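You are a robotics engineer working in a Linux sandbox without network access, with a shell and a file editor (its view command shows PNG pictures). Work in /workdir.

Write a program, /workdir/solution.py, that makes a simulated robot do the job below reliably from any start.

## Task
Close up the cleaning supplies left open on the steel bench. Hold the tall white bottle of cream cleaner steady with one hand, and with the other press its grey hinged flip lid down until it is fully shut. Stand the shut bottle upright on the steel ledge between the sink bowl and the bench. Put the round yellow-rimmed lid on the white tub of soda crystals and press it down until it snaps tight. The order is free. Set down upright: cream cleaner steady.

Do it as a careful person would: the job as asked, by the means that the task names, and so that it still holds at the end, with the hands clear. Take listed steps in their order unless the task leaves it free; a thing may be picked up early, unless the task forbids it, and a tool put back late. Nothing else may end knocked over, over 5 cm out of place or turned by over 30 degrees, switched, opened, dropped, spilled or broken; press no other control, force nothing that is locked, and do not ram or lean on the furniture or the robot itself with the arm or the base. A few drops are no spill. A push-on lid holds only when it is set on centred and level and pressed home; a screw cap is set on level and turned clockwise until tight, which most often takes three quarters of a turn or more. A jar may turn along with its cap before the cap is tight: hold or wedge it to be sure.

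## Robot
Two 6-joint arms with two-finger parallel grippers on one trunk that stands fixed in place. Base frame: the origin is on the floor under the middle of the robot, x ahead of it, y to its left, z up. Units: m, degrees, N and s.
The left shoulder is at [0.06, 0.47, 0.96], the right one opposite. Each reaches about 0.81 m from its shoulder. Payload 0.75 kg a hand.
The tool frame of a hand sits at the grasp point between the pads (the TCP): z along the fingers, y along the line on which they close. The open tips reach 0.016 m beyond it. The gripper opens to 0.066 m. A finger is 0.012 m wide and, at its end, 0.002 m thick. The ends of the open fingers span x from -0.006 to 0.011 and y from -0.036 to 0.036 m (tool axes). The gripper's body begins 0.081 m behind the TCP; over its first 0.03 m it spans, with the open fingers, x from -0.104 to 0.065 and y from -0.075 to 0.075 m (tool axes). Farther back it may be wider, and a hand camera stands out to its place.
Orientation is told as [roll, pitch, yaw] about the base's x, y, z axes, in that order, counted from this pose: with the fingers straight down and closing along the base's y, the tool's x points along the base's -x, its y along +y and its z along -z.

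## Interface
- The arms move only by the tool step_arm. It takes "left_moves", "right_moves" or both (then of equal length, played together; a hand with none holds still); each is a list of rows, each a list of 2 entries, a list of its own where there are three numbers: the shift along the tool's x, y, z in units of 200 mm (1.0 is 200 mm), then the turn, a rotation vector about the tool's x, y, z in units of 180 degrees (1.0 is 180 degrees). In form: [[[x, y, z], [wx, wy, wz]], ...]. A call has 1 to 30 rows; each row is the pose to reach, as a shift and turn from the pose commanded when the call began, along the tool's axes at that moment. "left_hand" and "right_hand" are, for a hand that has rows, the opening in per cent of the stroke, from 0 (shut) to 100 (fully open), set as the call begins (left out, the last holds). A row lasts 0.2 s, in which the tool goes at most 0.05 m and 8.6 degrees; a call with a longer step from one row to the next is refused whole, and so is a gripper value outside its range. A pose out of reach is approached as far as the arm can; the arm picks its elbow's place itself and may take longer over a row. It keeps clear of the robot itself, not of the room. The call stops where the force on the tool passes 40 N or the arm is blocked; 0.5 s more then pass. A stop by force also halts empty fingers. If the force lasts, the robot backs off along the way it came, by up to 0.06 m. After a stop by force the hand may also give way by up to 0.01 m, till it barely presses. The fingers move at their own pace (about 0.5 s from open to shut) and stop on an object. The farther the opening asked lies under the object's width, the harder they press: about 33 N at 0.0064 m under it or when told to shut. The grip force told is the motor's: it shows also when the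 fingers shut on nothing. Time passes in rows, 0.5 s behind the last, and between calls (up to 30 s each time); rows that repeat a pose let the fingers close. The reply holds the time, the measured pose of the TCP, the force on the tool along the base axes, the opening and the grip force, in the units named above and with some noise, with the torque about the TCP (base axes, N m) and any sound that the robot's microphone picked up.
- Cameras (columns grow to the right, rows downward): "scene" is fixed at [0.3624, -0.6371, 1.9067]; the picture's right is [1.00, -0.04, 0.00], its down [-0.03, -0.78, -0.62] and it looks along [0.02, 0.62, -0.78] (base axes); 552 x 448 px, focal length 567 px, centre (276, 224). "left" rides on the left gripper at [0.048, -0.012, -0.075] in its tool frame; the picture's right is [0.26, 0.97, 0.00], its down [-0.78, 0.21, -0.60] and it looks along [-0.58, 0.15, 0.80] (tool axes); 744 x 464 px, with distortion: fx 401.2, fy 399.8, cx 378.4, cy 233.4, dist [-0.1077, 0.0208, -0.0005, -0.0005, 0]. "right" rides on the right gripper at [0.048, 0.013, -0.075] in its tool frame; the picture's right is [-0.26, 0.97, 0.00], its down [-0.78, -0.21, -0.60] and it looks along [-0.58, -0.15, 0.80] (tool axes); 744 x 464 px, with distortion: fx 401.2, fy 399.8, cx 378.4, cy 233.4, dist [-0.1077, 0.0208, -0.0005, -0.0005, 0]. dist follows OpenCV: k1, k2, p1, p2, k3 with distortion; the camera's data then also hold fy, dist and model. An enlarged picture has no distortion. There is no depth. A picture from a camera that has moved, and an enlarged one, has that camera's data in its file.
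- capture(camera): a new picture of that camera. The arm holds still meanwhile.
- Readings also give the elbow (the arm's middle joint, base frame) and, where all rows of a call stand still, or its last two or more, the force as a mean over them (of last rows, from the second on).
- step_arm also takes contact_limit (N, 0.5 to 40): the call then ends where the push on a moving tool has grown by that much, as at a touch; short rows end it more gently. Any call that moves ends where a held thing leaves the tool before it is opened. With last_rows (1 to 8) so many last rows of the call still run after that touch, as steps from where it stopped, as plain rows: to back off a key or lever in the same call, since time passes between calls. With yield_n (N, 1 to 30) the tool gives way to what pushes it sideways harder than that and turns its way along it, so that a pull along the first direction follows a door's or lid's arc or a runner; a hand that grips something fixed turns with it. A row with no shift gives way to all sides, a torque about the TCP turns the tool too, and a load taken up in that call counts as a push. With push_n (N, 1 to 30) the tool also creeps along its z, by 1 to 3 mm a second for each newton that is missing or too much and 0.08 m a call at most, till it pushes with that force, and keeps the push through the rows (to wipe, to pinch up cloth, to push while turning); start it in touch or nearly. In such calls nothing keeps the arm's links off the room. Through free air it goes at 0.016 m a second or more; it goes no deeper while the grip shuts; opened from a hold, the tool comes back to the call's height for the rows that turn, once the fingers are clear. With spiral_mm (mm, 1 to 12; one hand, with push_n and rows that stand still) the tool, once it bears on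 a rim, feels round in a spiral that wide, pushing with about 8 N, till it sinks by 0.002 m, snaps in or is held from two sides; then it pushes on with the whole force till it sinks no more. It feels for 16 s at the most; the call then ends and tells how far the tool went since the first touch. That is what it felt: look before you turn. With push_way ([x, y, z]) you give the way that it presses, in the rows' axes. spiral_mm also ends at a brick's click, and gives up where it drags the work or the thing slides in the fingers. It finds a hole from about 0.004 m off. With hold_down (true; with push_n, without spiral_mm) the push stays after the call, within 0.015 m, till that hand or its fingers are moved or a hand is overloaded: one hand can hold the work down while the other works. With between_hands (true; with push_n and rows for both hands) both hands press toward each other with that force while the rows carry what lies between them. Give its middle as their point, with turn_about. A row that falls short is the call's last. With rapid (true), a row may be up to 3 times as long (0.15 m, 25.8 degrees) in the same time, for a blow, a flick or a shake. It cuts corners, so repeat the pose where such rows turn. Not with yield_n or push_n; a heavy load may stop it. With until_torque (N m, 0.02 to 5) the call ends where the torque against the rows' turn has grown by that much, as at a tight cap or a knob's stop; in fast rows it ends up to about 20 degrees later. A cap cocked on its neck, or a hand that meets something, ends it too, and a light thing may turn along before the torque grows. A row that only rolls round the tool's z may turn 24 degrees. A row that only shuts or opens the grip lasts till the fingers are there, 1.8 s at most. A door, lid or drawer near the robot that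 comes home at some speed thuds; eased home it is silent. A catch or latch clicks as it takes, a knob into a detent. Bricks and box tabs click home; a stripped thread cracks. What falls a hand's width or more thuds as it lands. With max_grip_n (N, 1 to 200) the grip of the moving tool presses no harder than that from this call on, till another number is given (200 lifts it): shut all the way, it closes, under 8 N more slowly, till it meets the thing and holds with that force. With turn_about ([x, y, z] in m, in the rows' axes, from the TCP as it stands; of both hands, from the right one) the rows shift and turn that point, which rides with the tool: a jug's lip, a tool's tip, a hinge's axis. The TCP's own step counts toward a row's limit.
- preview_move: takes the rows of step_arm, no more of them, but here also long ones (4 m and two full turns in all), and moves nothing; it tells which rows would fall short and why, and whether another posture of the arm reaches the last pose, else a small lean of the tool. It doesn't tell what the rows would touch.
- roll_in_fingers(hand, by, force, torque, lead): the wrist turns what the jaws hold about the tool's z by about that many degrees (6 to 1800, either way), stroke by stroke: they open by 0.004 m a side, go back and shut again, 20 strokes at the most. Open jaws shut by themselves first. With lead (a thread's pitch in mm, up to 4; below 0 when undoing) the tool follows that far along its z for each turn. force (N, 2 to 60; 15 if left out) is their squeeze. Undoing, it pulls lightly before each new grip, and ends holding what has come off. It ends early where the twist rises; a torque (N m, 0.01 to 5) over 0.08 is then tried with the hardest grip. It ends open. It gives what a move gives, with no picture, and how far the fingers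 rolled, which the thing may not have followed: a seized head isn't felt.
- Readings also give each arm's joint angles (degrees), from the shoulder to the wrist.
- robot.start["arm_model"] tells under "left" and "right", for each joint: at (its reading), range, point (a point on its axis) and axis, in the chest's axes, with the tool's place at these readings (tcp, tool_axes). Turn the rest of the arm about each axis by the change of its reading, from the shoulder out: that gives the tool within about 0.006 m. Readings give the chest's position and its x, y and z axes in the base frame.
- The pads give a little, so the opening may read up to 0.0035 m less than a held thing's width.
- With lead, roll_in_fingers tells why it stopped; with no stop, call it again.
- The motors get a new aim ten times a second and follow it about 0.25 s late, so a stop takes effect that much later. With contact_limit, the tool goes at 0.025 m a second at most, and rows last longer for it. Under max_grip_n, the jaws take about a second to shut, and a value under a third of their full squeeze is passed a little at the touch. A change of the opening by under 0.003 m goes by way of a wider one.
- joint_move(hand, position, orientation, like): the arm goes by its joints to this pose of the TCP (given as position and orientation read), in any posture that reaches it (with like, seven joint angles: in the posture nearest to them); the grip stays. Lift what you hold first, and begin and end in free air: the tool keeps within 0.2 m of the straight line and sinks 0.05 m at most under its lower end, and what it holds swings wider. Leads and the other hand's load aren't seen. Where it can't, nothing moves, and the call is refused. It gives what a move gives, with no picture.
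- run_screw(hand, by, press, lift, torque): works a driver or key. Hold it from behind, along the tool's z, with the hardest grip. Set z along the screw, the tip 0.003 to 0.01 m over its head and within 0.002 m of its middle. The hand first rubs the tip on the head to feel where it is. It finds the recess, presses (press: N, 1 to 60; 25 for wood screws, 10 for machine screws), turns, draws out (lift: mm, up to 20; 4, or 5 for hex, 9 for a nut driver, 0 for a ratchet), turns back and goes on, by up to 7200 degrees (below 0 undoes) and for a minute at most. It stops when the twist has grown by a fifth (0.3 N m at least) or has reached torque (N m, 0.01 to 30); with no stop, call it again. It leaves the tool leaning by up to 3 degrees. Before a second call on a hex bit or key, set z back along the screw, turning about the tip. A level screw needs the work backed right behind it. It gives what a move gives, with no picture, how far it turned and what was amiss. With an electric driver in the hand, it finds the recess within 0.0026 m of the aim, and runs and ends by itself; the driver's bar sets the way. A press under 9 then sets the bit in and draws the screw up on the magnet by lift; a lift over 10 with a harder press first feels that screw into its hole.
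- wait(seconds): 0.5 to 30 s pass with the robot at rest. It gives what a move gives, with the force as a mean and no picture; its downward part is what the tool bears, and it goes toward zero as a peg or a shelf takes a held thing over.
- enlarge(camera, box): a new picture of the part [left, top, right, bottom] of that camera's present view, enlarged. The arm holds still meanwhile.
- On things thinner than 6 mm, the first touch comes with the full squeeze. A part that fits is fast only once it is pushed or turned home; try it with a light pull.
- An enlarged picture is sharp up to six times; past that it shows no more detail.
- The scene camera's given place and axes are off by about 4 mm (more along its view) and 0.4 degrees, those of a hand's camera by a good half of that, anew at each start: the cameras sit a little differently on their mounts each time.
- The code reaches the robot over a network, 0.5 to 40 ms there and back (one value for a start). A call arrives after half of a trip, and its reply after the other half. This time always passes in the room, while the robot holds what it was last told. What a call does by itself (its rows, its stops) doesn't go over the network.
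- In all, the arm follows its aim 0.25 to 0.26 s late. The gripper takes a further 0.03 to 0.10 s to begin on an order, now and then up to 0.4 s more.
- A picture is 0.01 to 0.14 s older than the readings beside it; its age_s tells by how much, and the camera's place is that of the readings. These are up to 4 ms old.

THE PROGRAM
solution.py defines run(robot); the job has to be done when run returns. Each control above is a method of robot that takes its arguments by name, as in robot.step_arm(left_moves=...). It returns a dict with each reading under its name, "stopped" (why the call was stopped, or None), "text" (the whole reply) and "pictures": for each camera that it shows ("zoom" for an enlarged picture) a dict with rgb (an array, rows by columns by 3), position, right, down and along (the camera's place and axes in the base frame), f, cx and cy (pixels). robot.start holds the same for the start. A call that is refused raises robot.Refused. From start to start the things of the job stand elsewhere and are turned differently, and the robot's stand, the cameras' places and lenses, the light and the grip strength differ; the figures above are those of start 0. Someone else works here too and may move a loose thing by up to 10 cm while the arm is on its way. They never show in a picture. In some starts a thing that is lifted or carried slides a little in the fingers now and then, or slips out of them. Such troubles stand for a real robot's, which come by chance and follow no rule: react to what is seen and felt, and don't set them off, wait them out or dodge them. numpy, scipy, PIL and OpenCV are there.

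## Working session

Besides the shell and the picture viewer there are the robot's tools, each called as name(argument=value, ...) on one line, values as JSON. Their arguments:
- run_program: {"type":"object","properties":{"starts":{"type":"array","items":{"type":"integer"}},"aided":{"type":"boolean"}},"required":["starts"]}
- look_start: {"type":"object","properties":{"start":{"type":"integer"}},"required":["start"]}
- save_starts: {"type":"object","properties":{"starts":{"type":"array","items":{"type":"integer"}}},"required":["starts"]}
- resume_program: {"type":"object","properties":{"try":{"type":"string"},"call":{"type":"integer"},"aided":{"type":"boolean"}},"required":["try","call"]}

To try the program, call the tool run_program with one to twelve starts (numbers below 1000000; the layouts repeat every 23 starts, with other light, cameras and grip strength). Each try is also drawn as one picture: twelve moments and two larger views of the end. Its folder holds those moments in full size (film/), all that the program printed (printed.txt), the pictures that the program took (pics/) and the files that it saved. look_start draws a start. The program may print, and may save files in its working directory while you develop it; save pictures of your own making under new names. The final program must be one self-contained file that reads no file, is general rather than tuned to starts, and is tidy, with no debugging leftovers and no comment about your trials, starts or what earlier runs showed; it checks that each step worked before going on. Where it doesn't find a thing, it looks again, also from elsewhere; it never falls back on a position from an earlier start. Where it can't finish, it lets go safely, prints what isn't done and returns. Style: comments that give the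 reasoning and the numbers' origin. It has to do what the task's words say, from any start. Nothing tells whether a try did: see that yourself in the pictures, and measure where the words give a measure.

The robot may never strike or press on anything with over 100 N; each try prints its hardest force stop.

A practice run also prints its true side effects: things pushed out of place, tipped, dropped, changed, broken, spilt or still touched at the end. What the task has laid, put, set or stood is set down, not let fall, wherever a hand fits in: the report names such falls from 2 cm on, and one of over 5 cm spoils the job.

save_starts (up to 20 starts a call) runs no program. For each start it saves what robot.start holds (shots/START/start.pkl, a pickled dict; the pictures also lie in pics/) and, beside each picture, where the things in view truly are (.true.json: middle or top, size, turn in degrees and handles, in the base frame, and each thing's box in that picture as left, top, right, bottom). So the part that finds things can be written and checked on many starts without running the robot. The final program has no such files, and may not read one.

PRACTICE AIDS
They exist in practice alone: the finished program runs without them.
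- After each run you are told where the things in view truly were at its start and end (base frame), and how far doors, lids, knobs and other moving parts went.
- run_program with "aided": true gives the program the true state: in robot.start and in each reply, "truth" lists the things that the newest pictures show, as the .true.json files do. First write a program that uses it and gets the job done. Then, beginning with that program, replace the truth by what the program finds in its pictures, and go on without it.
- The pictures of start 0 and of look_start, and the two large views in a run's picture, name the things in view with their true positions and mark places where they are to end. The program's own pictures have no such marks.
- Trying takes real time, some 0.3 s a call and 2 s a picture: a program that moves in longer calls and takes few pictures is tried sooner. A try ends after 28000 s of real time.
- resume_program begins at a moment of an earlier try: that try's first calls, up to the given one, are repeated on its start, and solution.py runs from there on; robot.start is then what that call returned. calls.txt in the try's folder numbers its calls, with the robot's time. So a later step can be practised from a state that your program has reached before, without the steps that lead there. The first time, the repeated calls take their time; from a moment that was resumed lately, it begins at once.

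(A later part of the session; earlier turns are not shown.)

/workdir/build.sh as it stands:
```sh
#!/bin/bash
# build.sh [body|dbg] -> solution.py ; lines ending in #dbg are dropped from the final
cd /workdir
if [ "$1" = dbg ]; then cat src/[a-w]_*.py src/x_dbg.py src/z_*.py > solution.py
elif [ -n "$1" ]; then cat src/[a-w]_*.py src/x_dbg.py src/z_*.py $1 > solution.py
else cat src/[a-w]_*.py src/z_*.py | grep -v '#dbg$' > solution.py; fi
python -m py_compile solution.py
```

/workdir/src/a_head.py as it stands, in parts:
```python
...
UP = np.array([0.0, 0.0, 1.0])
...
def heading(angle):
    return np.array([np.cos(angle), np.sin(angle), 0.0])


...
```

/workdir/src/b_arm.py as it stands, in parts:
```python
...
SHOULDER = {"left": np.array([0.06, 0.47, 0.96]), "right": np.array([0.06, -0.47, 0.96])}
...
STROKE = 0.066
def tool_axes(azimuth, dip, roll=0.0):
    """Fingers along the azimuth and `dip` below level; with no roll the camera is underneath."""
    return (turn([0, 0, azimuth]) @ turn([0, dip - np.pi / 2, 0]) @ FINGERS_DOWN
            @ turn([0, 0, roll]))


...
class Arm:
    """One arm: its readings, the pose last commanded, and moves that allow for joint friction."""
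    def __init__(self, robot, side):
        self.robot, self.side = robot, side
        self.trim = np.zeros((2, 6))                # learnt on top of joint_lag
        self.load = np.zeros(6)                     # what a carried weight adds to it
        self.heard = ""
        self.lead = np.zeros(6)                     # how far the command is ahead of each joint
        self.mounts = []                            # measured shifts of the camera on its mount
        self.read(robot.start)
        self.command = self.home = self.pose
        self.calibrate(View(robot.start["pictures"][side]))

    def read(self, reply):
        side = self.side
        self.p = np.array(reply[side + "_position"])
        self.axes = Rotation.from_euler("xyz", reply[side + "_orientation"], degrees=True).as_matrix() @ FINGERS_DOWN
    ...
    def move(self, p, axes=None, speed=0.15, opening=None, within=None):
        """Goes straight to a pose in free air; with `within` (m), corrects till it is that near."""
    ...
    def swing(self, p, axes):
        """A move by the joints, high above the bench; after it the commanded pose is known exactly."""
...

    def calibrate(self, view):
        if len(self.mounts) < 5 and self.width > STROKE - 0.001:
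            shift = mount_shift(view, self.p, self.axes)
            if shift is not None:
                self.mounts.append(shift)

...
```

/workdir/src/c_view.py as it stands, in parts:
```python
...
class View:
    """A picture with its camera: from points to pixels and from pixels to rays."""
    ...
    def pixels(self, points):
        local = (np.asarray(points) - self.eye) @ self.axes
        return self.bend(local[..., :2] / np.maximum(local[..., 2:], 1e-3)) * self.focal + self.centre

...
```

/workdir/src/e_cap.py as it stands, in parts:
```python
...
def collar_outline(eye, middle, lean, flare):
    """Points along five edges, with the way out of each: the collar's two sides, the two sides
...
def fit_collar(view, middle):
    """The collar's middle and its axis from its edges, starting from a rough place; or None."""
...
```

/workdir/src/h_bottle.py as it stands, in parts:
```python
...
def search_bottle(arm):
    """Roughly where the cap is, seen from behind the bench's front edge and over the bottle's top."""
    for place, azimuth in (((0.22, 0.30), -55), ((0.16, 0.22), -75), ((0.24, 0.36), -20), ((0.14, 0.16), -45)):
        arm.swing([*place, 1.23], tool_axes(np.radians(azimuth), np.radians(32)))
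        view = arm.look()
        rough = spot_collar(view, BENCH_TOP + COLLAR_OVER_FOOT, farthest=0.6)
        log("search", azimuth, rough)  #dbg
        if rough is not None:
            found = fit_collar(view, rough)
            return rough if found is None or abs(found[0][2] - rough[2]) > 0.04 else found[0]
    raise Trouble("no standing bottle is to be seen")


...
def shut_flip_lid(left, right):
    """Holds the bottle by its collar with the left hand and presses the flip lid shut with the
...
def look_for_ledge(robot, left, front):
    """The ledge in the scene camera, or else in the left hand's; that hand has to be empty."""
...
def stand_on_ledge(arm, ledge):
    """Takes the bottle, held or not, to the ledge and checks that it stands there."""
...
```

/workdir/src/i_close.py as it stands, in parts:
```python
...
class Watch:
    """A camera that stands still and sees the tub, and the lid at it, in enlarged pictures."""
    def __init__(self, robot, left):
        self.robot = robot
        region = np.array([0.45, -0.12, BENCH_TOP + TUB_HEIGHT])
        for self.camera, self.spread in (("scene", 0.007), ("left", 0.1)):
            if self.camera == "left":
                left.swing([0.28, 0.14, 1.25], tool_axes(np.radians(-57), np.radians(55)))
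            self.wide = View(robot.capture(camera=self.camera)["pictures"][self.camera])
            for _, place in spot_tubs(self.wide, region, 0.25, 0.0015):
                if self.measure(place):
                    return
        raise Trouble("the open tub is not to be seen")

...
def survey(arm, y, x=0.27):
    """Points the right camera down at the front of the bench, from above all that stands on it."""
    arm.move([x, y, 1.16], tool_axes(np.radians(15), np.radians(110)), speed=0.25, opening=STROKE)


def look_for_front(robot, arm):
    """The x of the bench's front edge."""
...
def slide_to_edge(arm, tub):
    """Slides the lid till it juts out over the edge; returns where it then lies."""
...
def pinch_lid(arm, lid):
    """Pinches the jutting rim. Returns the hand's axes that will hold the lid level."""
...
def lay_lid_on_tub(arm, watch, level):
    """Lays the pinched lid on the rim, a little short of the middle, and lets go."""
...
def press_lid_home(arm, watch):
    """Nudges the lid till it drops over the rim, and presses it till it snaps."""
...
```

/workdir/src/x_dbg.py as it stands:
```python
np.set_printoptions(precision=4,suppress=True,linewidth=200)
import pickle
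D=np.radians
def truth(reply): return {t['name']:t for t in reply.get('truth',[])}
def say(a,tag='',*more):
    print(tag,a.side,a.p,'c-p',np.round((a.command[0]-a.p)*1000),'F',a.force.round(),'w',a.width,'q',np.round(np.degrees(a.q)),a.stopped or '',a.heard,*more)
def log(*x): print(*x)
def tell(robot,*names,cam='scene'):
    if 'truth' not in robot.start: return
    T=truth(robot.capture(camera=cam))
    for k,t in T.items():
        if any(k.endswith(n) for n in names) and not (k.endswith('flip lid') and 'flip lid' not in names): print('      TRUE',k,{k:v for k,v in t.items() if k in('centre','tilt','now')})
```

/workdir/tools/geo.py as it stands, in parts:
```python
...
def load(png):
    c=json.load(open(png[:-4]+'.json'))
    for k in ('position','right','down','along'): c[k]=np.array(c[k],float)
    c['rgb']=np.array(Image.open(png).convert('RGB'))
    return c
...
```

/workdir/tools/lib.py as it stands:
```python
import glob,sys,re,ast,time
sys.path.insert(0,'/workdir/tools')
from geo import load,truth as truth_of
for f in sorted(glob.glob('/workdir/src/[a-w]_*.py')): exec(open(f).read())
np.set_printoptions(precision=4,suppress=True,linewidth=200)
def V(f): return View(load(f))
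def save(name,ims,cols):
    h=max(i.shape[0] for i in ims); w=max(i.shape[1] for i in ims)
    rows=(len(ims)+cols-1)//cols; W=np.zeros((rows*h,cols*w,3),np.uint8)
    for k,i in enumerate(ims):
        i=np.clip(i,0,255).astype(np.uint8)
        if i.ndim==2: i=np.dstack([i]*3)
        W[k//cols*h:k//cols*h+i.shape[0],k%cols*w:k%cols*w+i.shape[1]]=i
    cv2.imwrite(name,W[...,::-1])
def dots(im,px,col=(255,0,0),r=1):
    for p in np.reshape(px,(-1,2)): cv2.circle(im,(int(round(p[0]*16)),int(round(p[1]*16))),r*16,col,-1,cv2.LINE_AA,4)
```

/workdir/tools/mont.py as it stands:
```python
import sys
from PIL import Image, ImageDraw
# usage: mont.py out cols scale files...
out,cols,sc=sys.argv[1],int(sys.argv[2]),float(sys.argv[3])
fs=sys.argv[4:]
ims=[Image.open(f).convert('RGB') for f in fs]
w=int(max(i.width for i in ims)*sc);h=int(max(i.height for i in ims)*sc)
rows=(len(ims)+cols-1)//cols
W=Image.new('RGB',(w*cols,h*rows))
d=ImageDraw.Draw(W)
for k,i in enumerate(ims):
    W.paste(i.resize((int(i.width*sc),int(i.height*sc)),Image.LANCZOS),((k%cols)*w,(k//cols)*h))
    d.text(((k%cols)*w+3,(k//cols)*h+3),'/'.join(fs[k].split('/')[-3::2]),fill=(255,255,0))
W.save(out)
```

```bash
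cd /workdir && python - <<'E'
import pickle,numpy as np
s=pickle.load(open('shots/0/start.pkl','rb'))
for side in ('left','right'):
  for k,v in s['arm_model'][side].items(): print(side,k,v)
E
ls runs/018_start3 runs/023_start0; grep -n "swing" /tmp/*.py | cut -c1-220 | head -40
```

```text
left at [-0.13, -19.28, 0.0, 90.76, 0.03, 108.92, -0.17]
left range [[-175.0, 175.0], [-104.0, 70.0], [0.0, 0.0], [2.0, 178.0], [-175.0, 175.0], [-105.0, 126.0], [-175.0, 175.0]]
left point [[0.06, 0.47, -0.048], [0.06, 0.47, 0.0], [0.06, 0.47, 0.0], [0.0171, 0.4699, 0.3028], [0.2068, 0.4703, 0.3664], [0.3016, 0.4706, 0.3981], [0.3009, 0.4705, 0.2934]]
left axis [[0.0, 0.0, -1.0], [-0.0023, 1.0, 0.0], [0.0, 0.0, 0.0], [-0.0023, 1.0, 0.0], [-0.9482, -0.0022, -0.3176], [-0.0021, 1.0, -0.0005], [0.0069, 0.0005, 1.0]]
left slides [False, False, False, False, False, False, False]
left tcp [0.3003, 0.4704, 0.1984]
left tool_axes [[-1.0, 0.0, 0.0061], [0.0, 1.0, -0.0005], [-0.0061, -0.0005, -1.0]]
right at [-0.02, -19.3, 0.0, 90.72, 0.17, 108.87, 0.13]
right range [[-175.0, 175.0], [-104.0, 70.0], [0.0, 0.0], [2.0, 178.0], [-175.0, 175.0], [-105.0, 126.0], [-175.0, 175.0]]
right point [[0.06, -0.47, -0.0481], [0.06, -0.47, 0.0], [0.06, -0.47, 0.0], [0.0171, -0.47, 0.3028], [0.2066, -0.47, 0.3665], [0.3014, -0.4701, 0.3984], [0.3009, -0.4698, 0.2936]]
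right axis [[0.0, 0.0, 1.0], [0.0003, 1.0, 0.0], [0.0, 0.0, 0.0], [0.0003, 1.0, 0.0], [0.9479, -0.0003, 0.3186], [-0.0006, 1.0, 0.0028], [-0.0051, 0.0028, -1.0]]
right slides [False, False, False, False, False, False, False]
right tcp [0.3005, -0.4695, 0.1987]
right tool_axes [[-1.0, 0.0025, 0.0044], [0.0025, 1.0, 0.0027], [-0.0043, 0.0028, -1.0]]
runs/018_start3:
calls.txt
film
film.png
pics
printed.txt
solution.py

runs/023_start0:
calls.txt
film
film.png
pics
printed.txt
solution.py
/tmp/body.py:5:    a.swing(np.array([0.27,-0.30,1.16]),tool_axes(D(15),D(110))); a.look()
/tmp/body.py:6:    l.swing(np.array([0.33,0.27,1.12]),tool_axes(D(0),D(90))); l.grip(0,3); l.look()
/tmp/body.py:7:    l.swing(np.array([0.22,0.27,1.25]),tool_axes(D(-55),D(28)))
/tmp/body.py:9:    l.swing(np.array([0.28,0.16,1.3]),tool_axes(D(-55),D(5),D(160))); l.look()
/tmp/pick.py:5:    a.swing(L-0.08*u+[0,0,0.1],tool_axes(az,D(90)))
```

```bash
cd /workdir && grep -n "swing" runs/018_start3/solution.py runs/017_start0/solution.py runs/022_start9/solution.py | cut -c1-220; awk '/^def run/,0' runs/018_start3/solution.py | head -70
```

```text
runs/018_start3/solution.py:216:    def swing(self, p, axes):
runs/018_start3/solution.py:592:    l.swing(C-0.16*u+0.04*UP,tool_axes(az,D(28)))
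runs/017_start0/solution.py:216:    def swing(self, p, axes):
runs/017_start0/solution.py:595:        a.swing(C-0.16*u+0.04*UP,tool_axes(az,D(28)))
runs/022_start9/solution.py:216:    def swing(self, p, axes):
runs/022_start9/solution.py:585:    a.swing(L-0.08*u+[0,0,0.1],tool_axes(az,D(90)))
runs/022_start9/solution.py:629:    a.swing(top+[-0.08,0,0.1],R); c,n,_=find_lid(a.look(),1.0); print('lid',c,n)
runs/022_start9/solution.py:639:    a.swing(tip_at(top+0.07*UP,R),R); c,n,_=find_lid(a.look(),1.0); print('lid',c,n); top=c+0.0025*UP
def run(robot):
    T=truth(robot.start); B=np.array(T['cream cleaner bottle']['centre']); L=np.array(T['lid']['centre'])
    C=np.array([B[0],B[1],1.163]); l=Arm(robot,'left')
    az=min(bearing(C-SHOULDER['left']),D(-52)); u=heading(az)
    l.swing(C-0.16*u+0.04*UP,tool_axes(az,D(28)))
    v,(c,up)=see(l)
    R=tool_axes(az,D(20)); G=np.array([0.002,0,0.006])
    l.move(c-0.06*R[:,2],R); v,(c,up)=see(l,c)
    l.move(c-R@(G+[0,0,0.015]),R,speed=0.08); v,(c,up)=see(l,c)
    l.move(c-R@G,R,speed=0.05,within=0.0015); say(l,'at'); v,(c,up)=see(l,c)
    l.grip(0.0,rows=4); say(l,'grip'); tell(robot,'cream cleaner bottle','left')
    p0=l.p.copy()
    def go(p,R,tag):
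        q0=l.q; l.follow([(p,R)],0.06); 
        lead=np.degrees(l.lead); s=(l.q<q0).astype(int); base=np.degrees(joint_lag(l.q))[s,np.arange(6)]
        print(tag,'dz',round((l.p[2]-p0[2])*1000,1),'sense',s,'extra',np.round(lead-base,2),'q',np.round(np.degrees(l.q)),'F',l.force,l.stopped or ''); tell(robot,'cream cleaner bottle','left')
    go(p0+0.05*UP,R,'up'); go(p0+0.08*UP,R,'up'); go(p0+0.05*UP,R,'down')
    goal=np.array([L[0]+0.22,L[1]+0.525,p0[2]]); az=bearing(goal-SHOULDER['left']); R2=tool_axes(az,D(20))
    go(np.array([p0[0],goal[1],p0[2]+0.05]),tool_axes(bearing(np.array([p0[0],goal[1],0])-SHOULDER['left']),D(20)),'y')
    go(goal+0.05*UP,R2,'x'); go(goal+0.08*UP,R2,'up'); go(goal+0.04*UP,R2,'down')
    for z in (0.02,0.01,0,-0.01,-0.02): go(goal+z*UP,R2,'down')
    l.send([forward('left',l.q+joint_lag(l.q).mean(0))]*2); say(l,'relaxed')
    l.grip(STROKE,rows=3); say(l,'open'); tell(robot,'cream cleaner bottle','left')
    l.move(l.p-0.07*R2[:,2],R2,speed=0.06); see(l); tell(robot,'cream cleaner bottle','left')
```

```bash
cd /workdir && python - <<'E'
s=open('src/b_arm.py').read()
i=s.index('    def swing(self'); j=s.index('    def calibrate(')
s=s[:i]+s[j:]
s=s.replace('''        self.read(robot.start)
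        self.command = self.home = self.pose
        self.calibrate(View(robot.start["pictures"][side]))
''','''        self.read(robot.start)
        self.command = self.home = self.pose
        self.calibrate(View(robot.start["pictures"][side]))
        # Rows count from the commanded pose, which is never told: command one that is known.
        self.read(robot.joint_move(hand=side, position=self.p.tolist(), like=list(robot.start[side + "_joint angles"]),
                                   orientation=list(robot.start[side + "_orientation"])))
''')
open('src/b_arm.py','w').write(s)
s=open('src/h_bottle.py').read()
s=s.replace('''    for place, azimuth in (((0.22, 0.30), -55), ((0.16, 0.22), -75), ((0.24, 0.36), -20), ((0.14, 0.16), -45)):
        arm.swing([*place, 1.23], tool_axes(np.radians(azimuth), np.radians(32)))
''','''    for azimuth, radius in ((-55, 0.28), (-70, 0.3), (-35, 0.3), (-55, 0.38)):
        azimuth = np.radians(azimuth)
        arm.move(SHOULDER[arm.side] + radius * heading(azimuth) + 0.27 * UP, tool_axes(azimuth, np.radians(32)),
                 speed=0.25, opening=STROKE)
''')
open('src/h_bottle.py','w').write(s)
s=open('src/i_close.py').read()
s=s.replace('left.swing([0.28, 0.14, 1.25], tool_axes(np.radians(-57), np.radians(55)))','left.move([0.28, 0.14, 1.25], tool_axes(np.radians(-57), np.radians(55)), speed=0.25)')
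open('src/i_close.py','w').write(s)
E
cat > src/z_main.py <<'E'
def run(robot):
    left, right = Arm(robot, "left"), Arm(robot, "right")
    front = look_for_front(robot, right)
    left.move(SHOULDER["left"] + 0.28 * heading(np.radians(-55)) + 0.27 * UP, tool_axes(np.radians(-55), np.radians(32)), speed=0.25)
    ledge = look_for_ledge(robot, left, front)
    shut_flip_lid(left, right)
    stand_on_ledge(left, ledge)
    left.move(*left.home, speed=0.25)
    survey(right, -0.38)
    watch = Watch(robot, left)
    lid = slide_to_edge(right, watch.tub)
    lay_lid_on_tub(right, watch, pinch_lid(right, lid))
    press_lid_home(right, watch)
    right.move(*right.home, speed=0.25)
E
./build.sh dbg
```

```text
(no output)
```

run_program(starts=[0,4], aided=true)

```text
start 0: the program crashed; ended at 125 s after 82 calls; force stops 0; side effects: tub with lid/cap on the floor; picture: runs/026_start0/film.png
truly, at the start (base frame, m): cream cleaner bottle middle [0.472, -0.05, 1.036], turned -175.0 degrees; cream cleaner flip lid middle [0.48, -0.059, 1.193], turned to 50.0 degrees (shut 0.0, open 165.0); sink ledge top [0.69, 0.245, 0.88], turned -90.0 degrees; soda crystals tub middle [0.53, -0.15, 0.942], turned -90.0 degrees; lid middle [0.47, -0.28, 0.893], turned -90.0 degrees; teaspoon middle [0.63, -0.585, 0.895], turned -88.0 degrees
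truly, at the end (base frame, m): cream cleaner bottle middle [0.682, 0.244, 1.028], turned -136.0 degrees; cream cleaner flip lid middle [0.682, 0.245, 1.177], turned to -0.0 degrees (shut 0.0, open 165.0); soda crystals tub middle [0.53, -0.15, 0.942], turned -90.0 degrees
truly, parts that move: cream cleaner flip lid turns from 0 (shut) to 165 (open) degrees: 50 at the start, -0 to 50 on the way, -0 at the end; dish soap dispenser push pad slides from 0 (shut) to 12 (open) mm: -0 at the start, -0 to -0 on the way, -0 at the end; tap lever turns from 0 (shut) to 38 (open) degrees: 0 at the start, 0 to 0 on the way, 0 at the end; tap spout turns from -55 (shut) to 55 (open) degrees: 0 at the start, 0 to 0 on the way, 0 at the end; spray trigger turns from 0 (shut) to 20 (open) degrees: -0 at the start, -0 to -0 on the way, -0 at the end; glasswasher start button slides from 0 (shut) to 2 (open) mm: -0 at the start, -0 to -0 on the way, -0 at the end; glasswasher program dial turns from 0 (shut) to 240 (open) degrees: 0 at the start, 0 to 0 on the way, 0 at the end; glasswasher power button slides from 0 (shut) to 2 (open) mm: -0 at the start, -0 to -0 on the way, -0 at the end
 -6.] F [ 2.  0. 18.] w 0.0001 q [ 25.  14. 101.  -0.  48.  -0.]  heard: click 1.0
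dragged right [ 0.3604 -0.2949  0.9141] c-p [-1.  1.  8.] F [13.  5.  1.] w 0.0001 q [ 31.  -4. 126.  -2.  42.   8.]  heard: click
  lid [ 0.4153 -0.2868  0.8996] [ 2.7 -2. ] 240
inset 83
  lid [ 0.4162 -0.2865  0.8944] [ 2.1 -2.3] 240
shoved right [ 0.4144 -0.2858  0.9116] c-p [ 0.  2. 11.] F [14.  7.  0.] w 0.0001 q [ 28.   5. 115.  -0.  44.   1.]  heard: click [-65.   0.   0.]
  lid [ 0.3491 -0.2836  0.9002] [ 2.6 -2.1] 240
inset 91
  lid [ 0.3497 -0.283   0.8944] [ 2.4 -2.2] 240
touch right [ 0.3554 -0.2804  0.9147] c-p [-2. -1. -8.] F [-1. -1. 24.] w 0.0 q [ 33.  -4. 125.  -0.  42.   0.]  heard: click 0.3
dragged right [ 0.2762 -0.2802  0.9091] c-p [ 0. -0.  7.] F [11.  8. -4.] w 0.0 q [ 43. -14. 137.  -4.  43.  13.]  heard: click
  lid [ 0.3425 -0.2815  0.9002] [ 2.7 -2.1] 240
inset 82
  lid [ 0.3419 -0.2808  0.894 ] [ 2.4 -2.2] 240
shoved right [ 0.3406 -0.2808  0.9087] c-p [ 1.  2. 10.] F [12.  7. -3.] w 0.0 q [ 34.  -5. 128.  -0.  42.   0.]  heard: clickheard: thud [-64.   0.   0.]
Traceback (most recent call last):
  File "solution.py", line 1208, in run
    lid = slide_to_edge(right, watch.tub)
  File "solution.py", line 1074, in slide_to_edge
    lid, inset = look_for_lid(arm, np.clip(lid[1] - 0.01, -0.38, -0.1))
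                 ~~~~~~~~~~~~^^^^^^^^^^^^^^^^^^^^^^^^^^^^^^^^^^^^^^^^^^
  File "solution.py", line 1001, in look_for_lid
    survey(arm, y, x)
    ~~~~~~^^^^^^^^^^^
  File "solution.py", line 982, in survey
    arm.move([x, y, 1.16], tool_axes(np.radians(15), np.radians(110)), speed=0.25, opening=STROKE)
    ~~~~~~~~^^^^^^^^^^^^^^^^^^^^^^^^^^^^^^^^^^^^^^^^^^^^^^^^^^^^^^^^^^^^^^^^^^^^^^^^^^^^^^^^^^^^^^
  File "solution.py", line 216, in move
    if not self.follow([goal], speed, opening, learn=0.8 if attempt else 0.4):
           ~~~~~~~~~~~^^^^^^^^^^^^^^^^^^^^^^^^^^^^^^^^^^^^^^^^^^^^^^^^^^^^^^^
  File "solution.py", line 201, in follow
    commands, q, self.lead, moved = self.plan(poses, speed)
                                    ~~~~~~~~~^^^^^^^^^^^^^^
  File "solution.py", line 166, in plan
    raise Trouble(f"the {self.side} arm cannot reach {np.round(way[k + 1][0], 3)}")
<run_path>.Trouble: the right arm cannot reach [ 0.27 -0.08  1.16]

start 4: the program crashed; ended at 40 s after 28 calls; force stops 0; side effects: cream cleaner is still touched; picture: runs/026_start4/film.png
truly, at the start (base frame, m): cream cleaner bottle middle [0.4, 0.021, 1.036], turned -22.0 degrees; cream cleaner flip lid middle [0.397, 0.033, 1.193], turned to 50.0 degrees (shut 0.0, open 165.0); sink ledge top [0.59, 0.245, 0.88], turned -90.0 degrees; soda crystals tub middle [0.359, -0.134, 0.942], turned -109.0 degrees; lid middle [0.37, -0.28, 0.893], turned -90.0 degrees; teaspoon middle [0.53, -0.585, 0.895], turned -88.0 degrees; dish brush middle [0.578, -0.48, 0.908], turned 86.0 degrees
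truly, at the end (base frame, m): cream cleaner bottle middle [0.4, 0.02, 1.036], turned -24.0 degrees; cream cleaner flip lid middle [0.397, 0.032, 1.193], turned to 50.0 degrees (shut 0.0, open 165.0); sink ledge top [0.59, 0.245, 0.88], turned -90.0 degrees; soda crystals tub middle [0.359, -0.134, 0.942], turned -109.0 degrees; mug middle [0.645, 0.01, 0.959], turned 60.0 degrees; spoon middle [0.53, -0.13, 0.897], turned -86.0 degrees; lid middle [0.37, -0.28, 0.893], turned -90.0 degrees; dish rack middle [0.725, -0.11, 0.951], turned -90.0 degrees; ramekin middle [0.645, -0.25, 0.935], turned -90.0 degrees
truly, parts that move: cream cleaner flip lid turns from 0 (shut) to 165 (open) degrees: 50 at the start, 50 to 50 on the way, 50 at the end
ledge [0.579 0.232 0.88 ]
search -0.9599310885968813 [0.4018 0.0183 1.1567]
  collar left [0.397  0.028  1.1621] in tool [-39.    1.8 155.2]
  collar right [0.4066 0.0155 1.1525] in tool [-29.9 -16.3 158.5]
  collar right [0.4008 0.0071 1.1591] in tool [ 1.2  0.2 49. ]
  collar left [0.4016 0.0258 1.1614] in tool [ 0.5  2.3 65.3]
hinge 105.0 open 50.0 1.38
  collar left [0.4023 0.0259 1.1614] in tool [ 1.   0.5 21.1]
grip left [0.4004 0.0289 1.1657] c-p [ 0.  0. 10.] F [-7.  8.  0.] w 0.0319 q [-52.   2.  93.  -3.  15.   2.]  
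swept right [ 0.3957 -0.005   1.1998] c-p [-5. -8. 23.] F [12. 17. 11.] w 0.0 q [53.  8. 73.  4. 37. -5.]  
pressed right [ 0.3954 -0.0049  1.1918] c-p [-4. -8. 23.] F [12. 16.  8.] w 0.0 q [53.  8. 75.  4. 35. -4.]  
pressed right [ 0.3956 -0.0049  1.1856] c-p [-4. -8. 23.] F [12. 17.  8.] w 0.0 q [53.  8. 77.  4. 34. -5.]  
pressed right [ 0.395  -0.0057  1.1831] c-p [-4. -7. 19.] F [11. 16.  9.] w 0.0 q [53.  7. 78.  5. 33. -5.]  
Traceback (most recent call last):
  File "solution.py", line 1203, in run
    shut_flip_lid(left, right)
    ~~~~~~~~~~~~~^^^^^^^^^^^^^
  File "solution.py", line 835, in shut_flip_lid
    raise Trouble("the flip lid did not click shut")
<run_path>.Trouble: the flip lid did not click shut
```

```bash
cd /workdir && cat runs/026_start0/printed.txt | head -60 | cut -c1-220; ls runs/026_start0/pics | tr '\n' ' '
```

```text
ledge [0.679  0.2408 0.88  ]
search -0.9599310885968813 None
search -1.2217304763960306 [ 0.5631 -0.118   1.1379]
  collar left [ 0.4722 -0.0504  1.1614] in tool [-39.5  -8.3 160.7]
  collar right [ 0.4759 -0.053   1.1633] in tool [-43.   -3.5 158.7]
  collar right [ 0.4722 -0.0595  1.1644] in tool [ 2.3 -1.2 53.2]
  collar left [ 0.469  -0.0538  1.1621] in tool [ 0.4 -3.4 60.8]
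hinge -52.0 open 50.0 1.4
  collar left [ 0.4687 -0.0542  1.1608] in tool [ 2.1 -0.4 21.6]
grip left [ 0.4654 -0.051   1.164 ] c-p [-2. -0. 10.] F [-8. 12. -0.] w 0.0321 q [-52.  23.  63.   1.  24.  -1.]  
swept right [ 0.4631 -0.065   1.2052] c-p [-8. -5. 24.] F [16. 12.  9.] w 0.0001 q [ 42.   8.  73.  14.  38. -15.]  heard: click
pressed right [ 0.4622 -0.0656  1.205 ] c-p [-4. -5. 14.] F [11. 11. 12.] w 0.0001 q [ 42.   7.  74.  14.  37. -16.]  heard: click
carry left [ 0.4658 -0.0514  1.1778] c-p [-4.  2. 28.] F [-13.  19. -16.] w 0.0317 q [-52.  24.  60.   1.  27.  -1.]   14
carry left [0.4612 0.2368 1.1795] c-p [-8.  7. 27.] F [ 13. -10.  -3.] w 0.0314 q [-30. -15. 109.   1.  17.  -0.]   16
carry left [0.6743 0.2385 1.1835] c-p [-2.  3. 23.] F [-23.   9. -16.] w 0.0307 q [-21.  23.  60.  -0.  27.   1.]   20
down left [0.6736 0.2396 1.1567] c-p [-10.   4.  36.] F [23. -8.  4.] w 0.0306 q [-21.  22.  68.  -0.  19.   1.]   1.144
  collar left [0.6821 0.2371 1.1534] in tool [ 2.2  1.2 84.6]
stands [  3.   1. 273.] [0.0003 0.0011 1.    ]
tub 0.86 (array([ 0.5339, -0.1572,  0.9965]), array([-0.008 ,  0.0032,  1.    ]))
  lid [ 0.4678 -0.2796  0.8989] [ 2.6 -2.2] 240
inset 132
  lid [ 0.4701 -0.2836  0.8939] [ 1.9 -2.4] 240
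touch right [ 0.4762 -0.28    0.9149] c-p [-2.  0. -6.] F [ 2.  0. 18.] w 0.0001 q [ 25.  14. 101.  -0.  48.  -0.]  heard: click 1.0
dragged right [ 0.3604 -0.2949  0.9141] c-p [-1.  1.  8.] F [13.  5.  1.] w 0.0001 q [ 31.  -4. 126.  -2.  42.   8.]  heard: click
  lid [ 0.4153 -0.2868  0.8996] [ 2.7 -2. ] 240
inset 83
  lid [ 0.4162 -0.2865  0.8944] [ 2.1 -2.3] 240
shoved right [ 0.4144 -0.2858  0.9116] c-p [ 0.  2. 11.] F [14.  7.  0.] w 0.0001 q [ 28.   5. 115.  -0.  44.   1.]  heard: click [-65.   0.   0.]
  lid [ 0.3491 -0.2836  0.9002] [ 2.6 -2.1] 240
inset 91
  lid [ 0.3497 -0.283   0.8944] [ 2.4 -2.2] 240
touch right [ 0.3554 -0.2804  0.9147] c-p [-2. -1. -8.] F [-1. -1. 24.] w 0.0 q [ 33.  -4. 125.  -0.  42.   0.]  heard: click 0.3
dragged right [ 0.2762 -0.2802  0.9091] c-p [ 0. -0.  7.] F [11.  8. -4.] w 0.0 q [ 43. -14. 137.  -4.  43.  13.]  heard: click
  lid [ 0.3425 -0.2815  0.9002] [ 2.7 -2.1] 240
inset 82
  lid [ 0.3419 -0.2808  0.894 ] [ 2.4 -2.2] 240
shoved right [ 0.3406 -0.2808  0.9087] c-p [ 1.  2. 10.] F [12.  7. -3.] w 0.0 q [ 34.  -5. 128.  -0.  42.   0.]  heard: clickheard: thud [-64.   0.   0.]
Traceback (most recent call last):
  File "solution.py", line 1208, in run
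    lid = slide_to_edge(right, watch.tub)
  File "solution.py", line 1074, in slide_to_edge
    lid, inset = look_for_lid(arm, np.clip(lid[1] - 0.01, -0.38, -0.1))
                 ~~~~~~~~~~~~^^^^^^^^^^^^^^^^^^^^^^^^^^^^^^^^^^^^^^^^^^
  File "solution.py", line 1001, in look_for_lid
    survey(arm, y, x)
    ~~~~~~^^^^^^^^^^^
  File "solution.py", line 982, in survey
    arm.move([x, y, 1.16], tool_axes(np.radians(15), np.radians(110)), speed=0.25, opening=STROKE)
    ~~~~~~~~^^^^^^^^^^^^^^^^^^^^^^^^^^^^^^^^^^^^^^^^^^^^^^^^^^^^^^^^^^^^^^^^^^^^^^^^^^^^^^^^^^^^^^
  File "solution.py", line 216, in move
    if not self.follow([goal], speed, opening, learn=0.8 if attempt else 0.4):
           ~~~~~~~~~~~^^^^^^^^^^^^^^^^^^^^^^^^^^^^^^^^^^^^^^^^^^^^^^^^^^^^^^^
  File "solution.py", line 201, in follow
    commands, q, self.lead, moved = self.plan(poses, speed)
                                    ~~~~~~~~~^^^^^^^^^^^^^^
  File "solution.py", line 166, in plan
000_left.json 000_left.png 000_right.json 000_right.png 000_scene.json 000_scene.png 004_right.json 004_right.png 007_scene.json 007_scene.png 009_left.json 009_left.png 011_left.json 011_left.png 014_left.json 014_left.png 016_right.json 016_right.png 019_right.json 019_right.png 022_left.json 022_left.png 025_left.json 025_left.png 044_left.json 044_left.png 048_scene.json 048_scene.png 049_zoom.json 049_zoom.png 051_right.json 051_right.png 053_right.json 053_right.png 061_right.json 061_right.png 064_right.json 064_right.png 072_right.json 072_right.png 075_right.json 075_right.png 082_right.json 082_right.png 085_right.json 085_right.png 093_right.json 093_right.png 095_right.json 095_right.png 098_right.json 098_right.png 100_right.json 100_right.png 
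```

View /workdir/runs/026_start0/film.png

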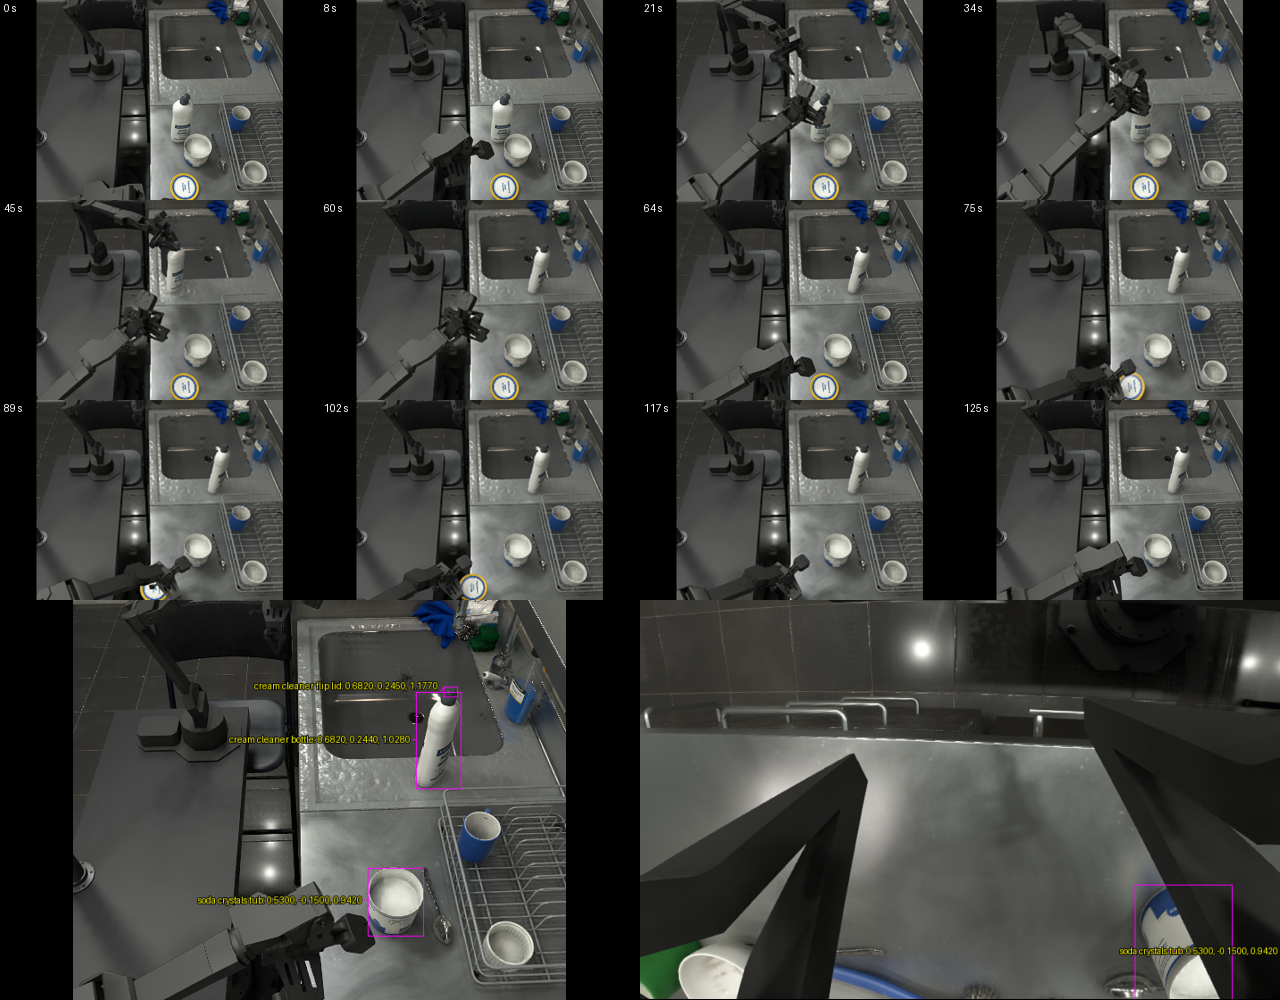

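```bash
cd /workdir && ls runs/026_start4/pics runs/026_start4/film| tr '\n' ' '; cat runs/026_start4/calls.txt | tr '\n' ';'; python tools/mont.py view/a.png 3 0.6 runs/026_start4/pics/0{12,14,17,20,23}_*.png runs/026_start0/pics/009_left.png runs/026_start0/pics/011_left.png runs/026_start0/pics/072_right.png runs/026_start0/pics/061_right.png
```

```text
runs/026_start4/film: 00_0s.png 01_8s.png 02_8s.png 03_8s.png 04_16s.png 05_21s.png 06_21s.png 07_27s.png 08_33s.png 09_38s.png 10_38s.png 11_40s.png  runs/026_start4/pics: 000_left.json 000_left.png 000_right.json 000_right.png 000_scene.json 000_scene.png 004_right.json 004_right.png 007_scene.json 007_scene.png 009_left.json 009_left.png 011_left.json 011_left.png 014_right.json 014_right.png 016_right.json 016_right.png 020_left.json 020_left.png 022_left.json 022_left.png 1 0.9 s joint_move;2 1.8 s joint_move;3 3.6 s step_arm;4 3.6 s capture;5 7.8 s step_arm;6 7.9 s capture;7 8.7 s step_arm;8 8.7 s capture;9 11.1 s step_arm;10 11.1 s capture;11 16.0 s step_arm;12 16.0 s capture;13 19.2 s step_arm;14 19.2 s capture;15 21.2 s step_arm;16 23.6 s step_arm;17 23.6 s capture;18 25.5 s step_arm;19 25.5 s capture;20 26.7 s step_arm;21 28.4 s step_arm;22 30.6 s step_arm;23 33.1 s step_arm;24 34.7 s step_arm;25 35.6 s step_arm;26 36.6 s step_arm;27 38.3 s step_arm;28 40.2 s step_arm;Traceback (most recent call last):
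  File "/workdir/tools/mont.py", line 6, in <module>
    ims=[Image.open(f).convert('RGB') for f in fs]
         ~~~~~~~~~~^^^
    fp = builtins.open(filename, "rb")
FileNotFoundError: [Errno 2] No such file or directory: 'runs/026_start4/pics/012_*.png'
```

View /workdir/view/a.png

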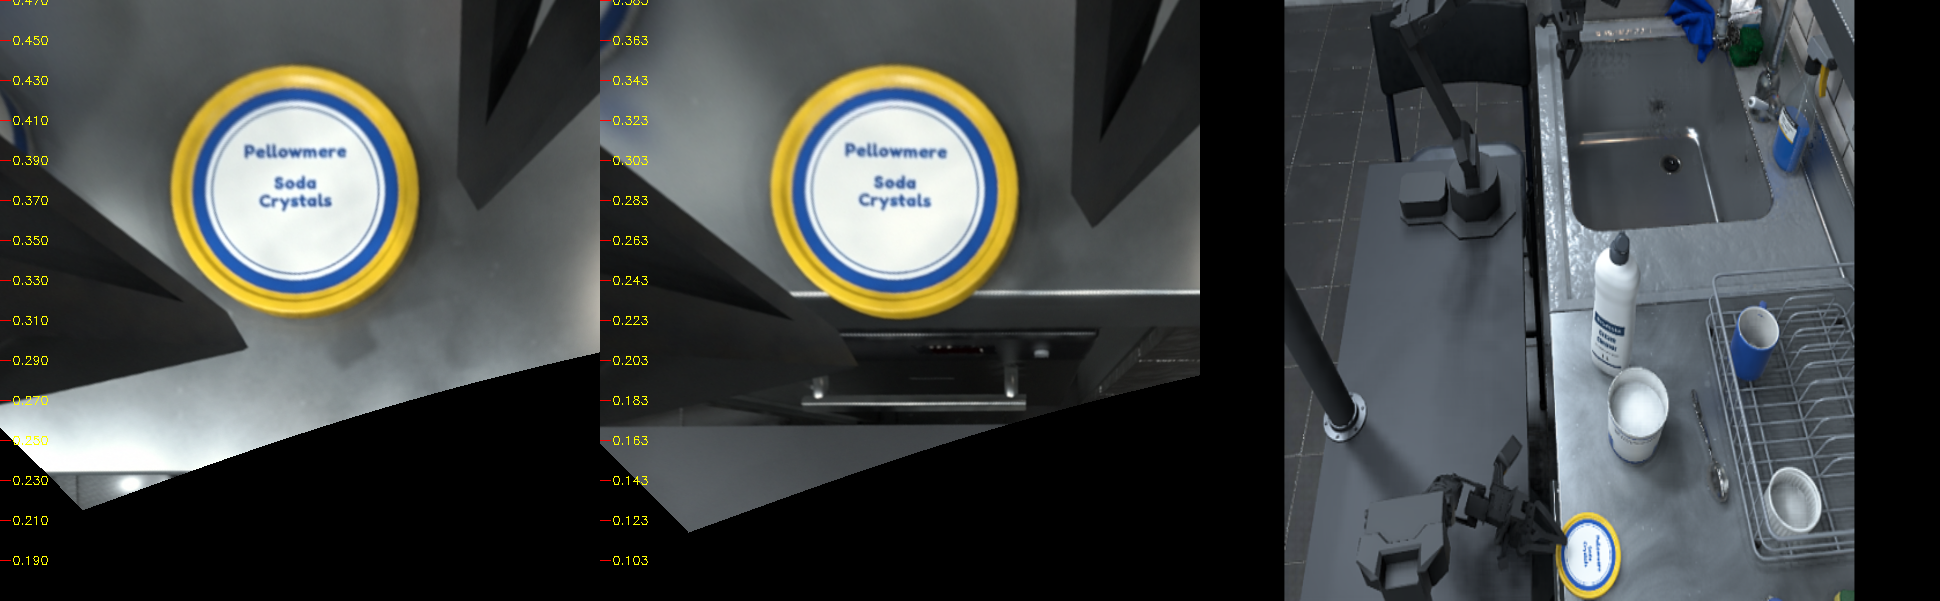

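```bash
cd /workdir && python tools/mont.py view/a.png 3 0.7 runs/026_start4/pics/0{14,16,20,22}_*.png runs/026_start0/pics/009_left.png runs/026_start0/pics/011_left.png runs/026_start0/pics/072_right.png runs/026_start4/film/08_33s.png runs/026_start4/film/09_38s.png
```

```text
(no output)
```

View /workdir/view/a.png

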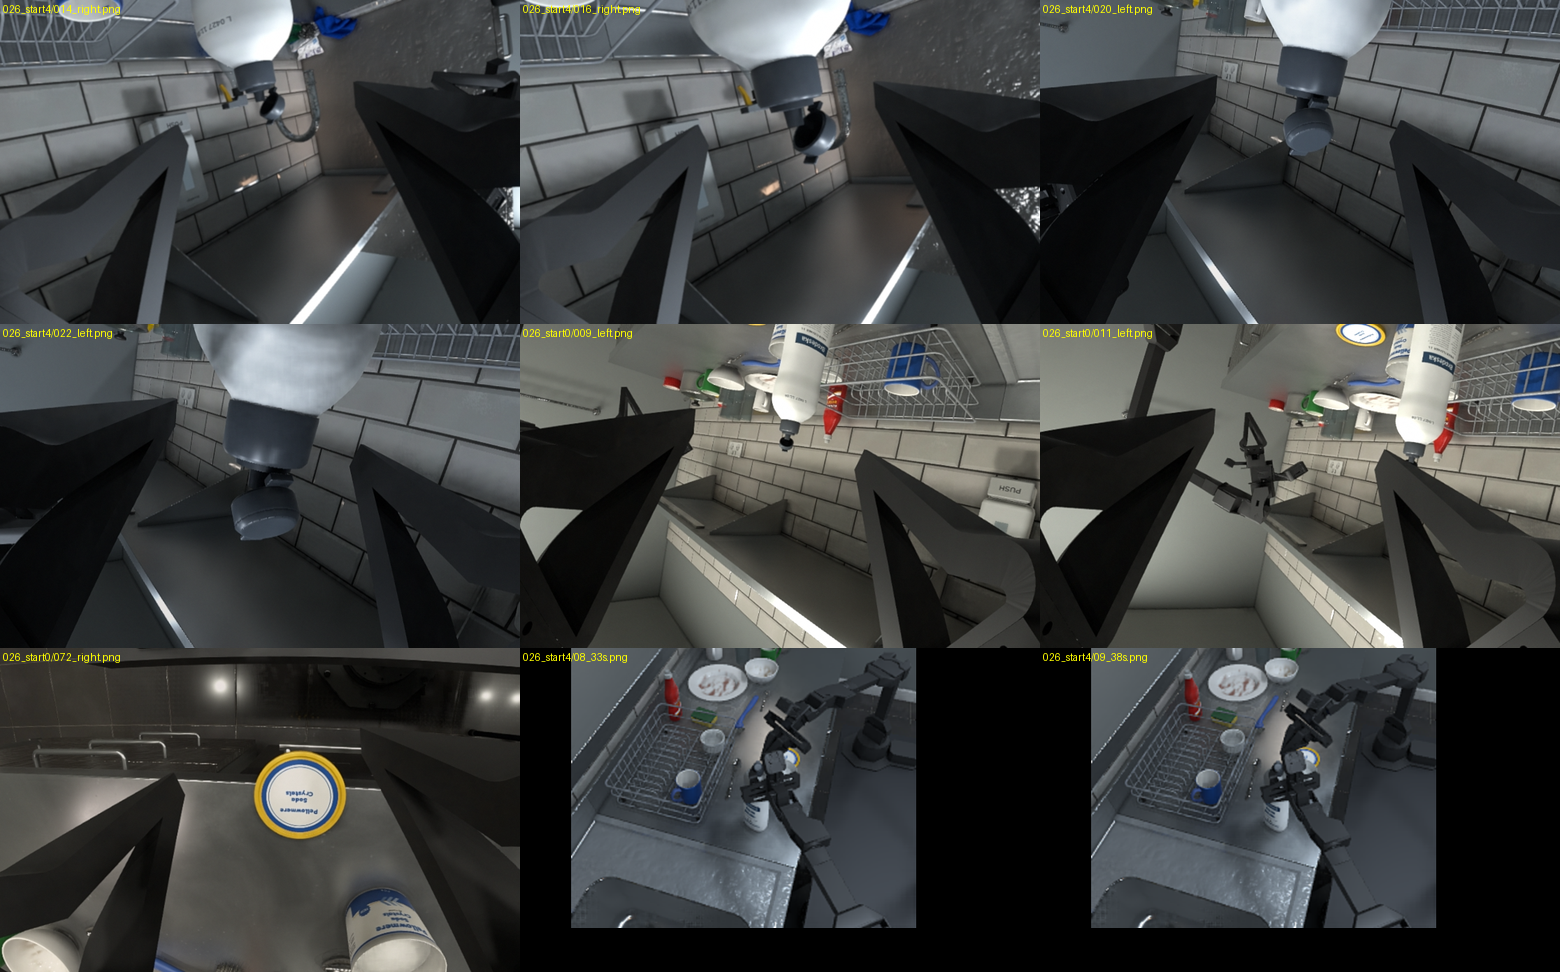

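```bash
cd /workdir && cat > /tmp/t.py <<'E'
exec(open('tools/lib.py').read())
ims=[]
for f,c in (('runs/026_start4/pics/014_right.png',[0.4066,0.0155,1.1525]),('runs/026_start4/pics/016_right.png',[0.4066,0.0155,1.1525]),('runs/026_start4/pics/020_left.png',[0.397,0.028,1.1621])):
    v=V(f); r=fit_collar(v,np.array(c)); print(r, np.linalg.norm(r[0]-v.eye))
    px=v.pixels(collar_outline(v.eye,r[0],0,0.8)[0]); m=v.pixels(r[0])
    x0,y0=int(m[0])-90,max(int(m[1])-70,0)
    im=cv2.resize(v.rgb[y0:y0+190,x0:x0+180],None,fx=3.5,fy=3.5,interpolation=cv2.INTER_CUBIC); im=np.clip(255*(np.clip(im,0,255)/255)**0.6,0,255).astype(np.uint8).copy()
    dots(im,(px-[x0,y0]+0.5)*3.5-0.5); ims.append(im)
save('view/a.png',ims,3)
E
python /tmp/t.py; python - <<'E'
from PIL import Image
a=[Image.open(f'/workdir/runs/026_start4/film/{n}.png') for n in ('07_27s','08_33s','09_38s','11_40s')]
print(a[0].size)
W=Image.new('RGB',(1600,500))
for k,i in enumerate(a):
    s=i.size[0]/552
    W.paste(i.crop([int(x*s) for x in (250,100,370,250)]).resize((400,500),Image.LANCZOS),(400*k,0))
W.point(lambda v:255*(v/255)**0.6).save('/workdir/view/b.png')
E
```

```text
(array([0.4078, 0.0175, 1.1531]), array([ 0.0134, -0.0115,  0.9998])) 0.2507526412672174
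(array([0.4024, 0.0099, 1.1598]), array([ 0.0275, -0.0223,  0.9994])) 0.13700399221852064
(array([0.4014, 0.0265, 1.1587]), array([0.0272, 0.0252, 0.9993])) 0.1475023392257106
(640, 400)
```

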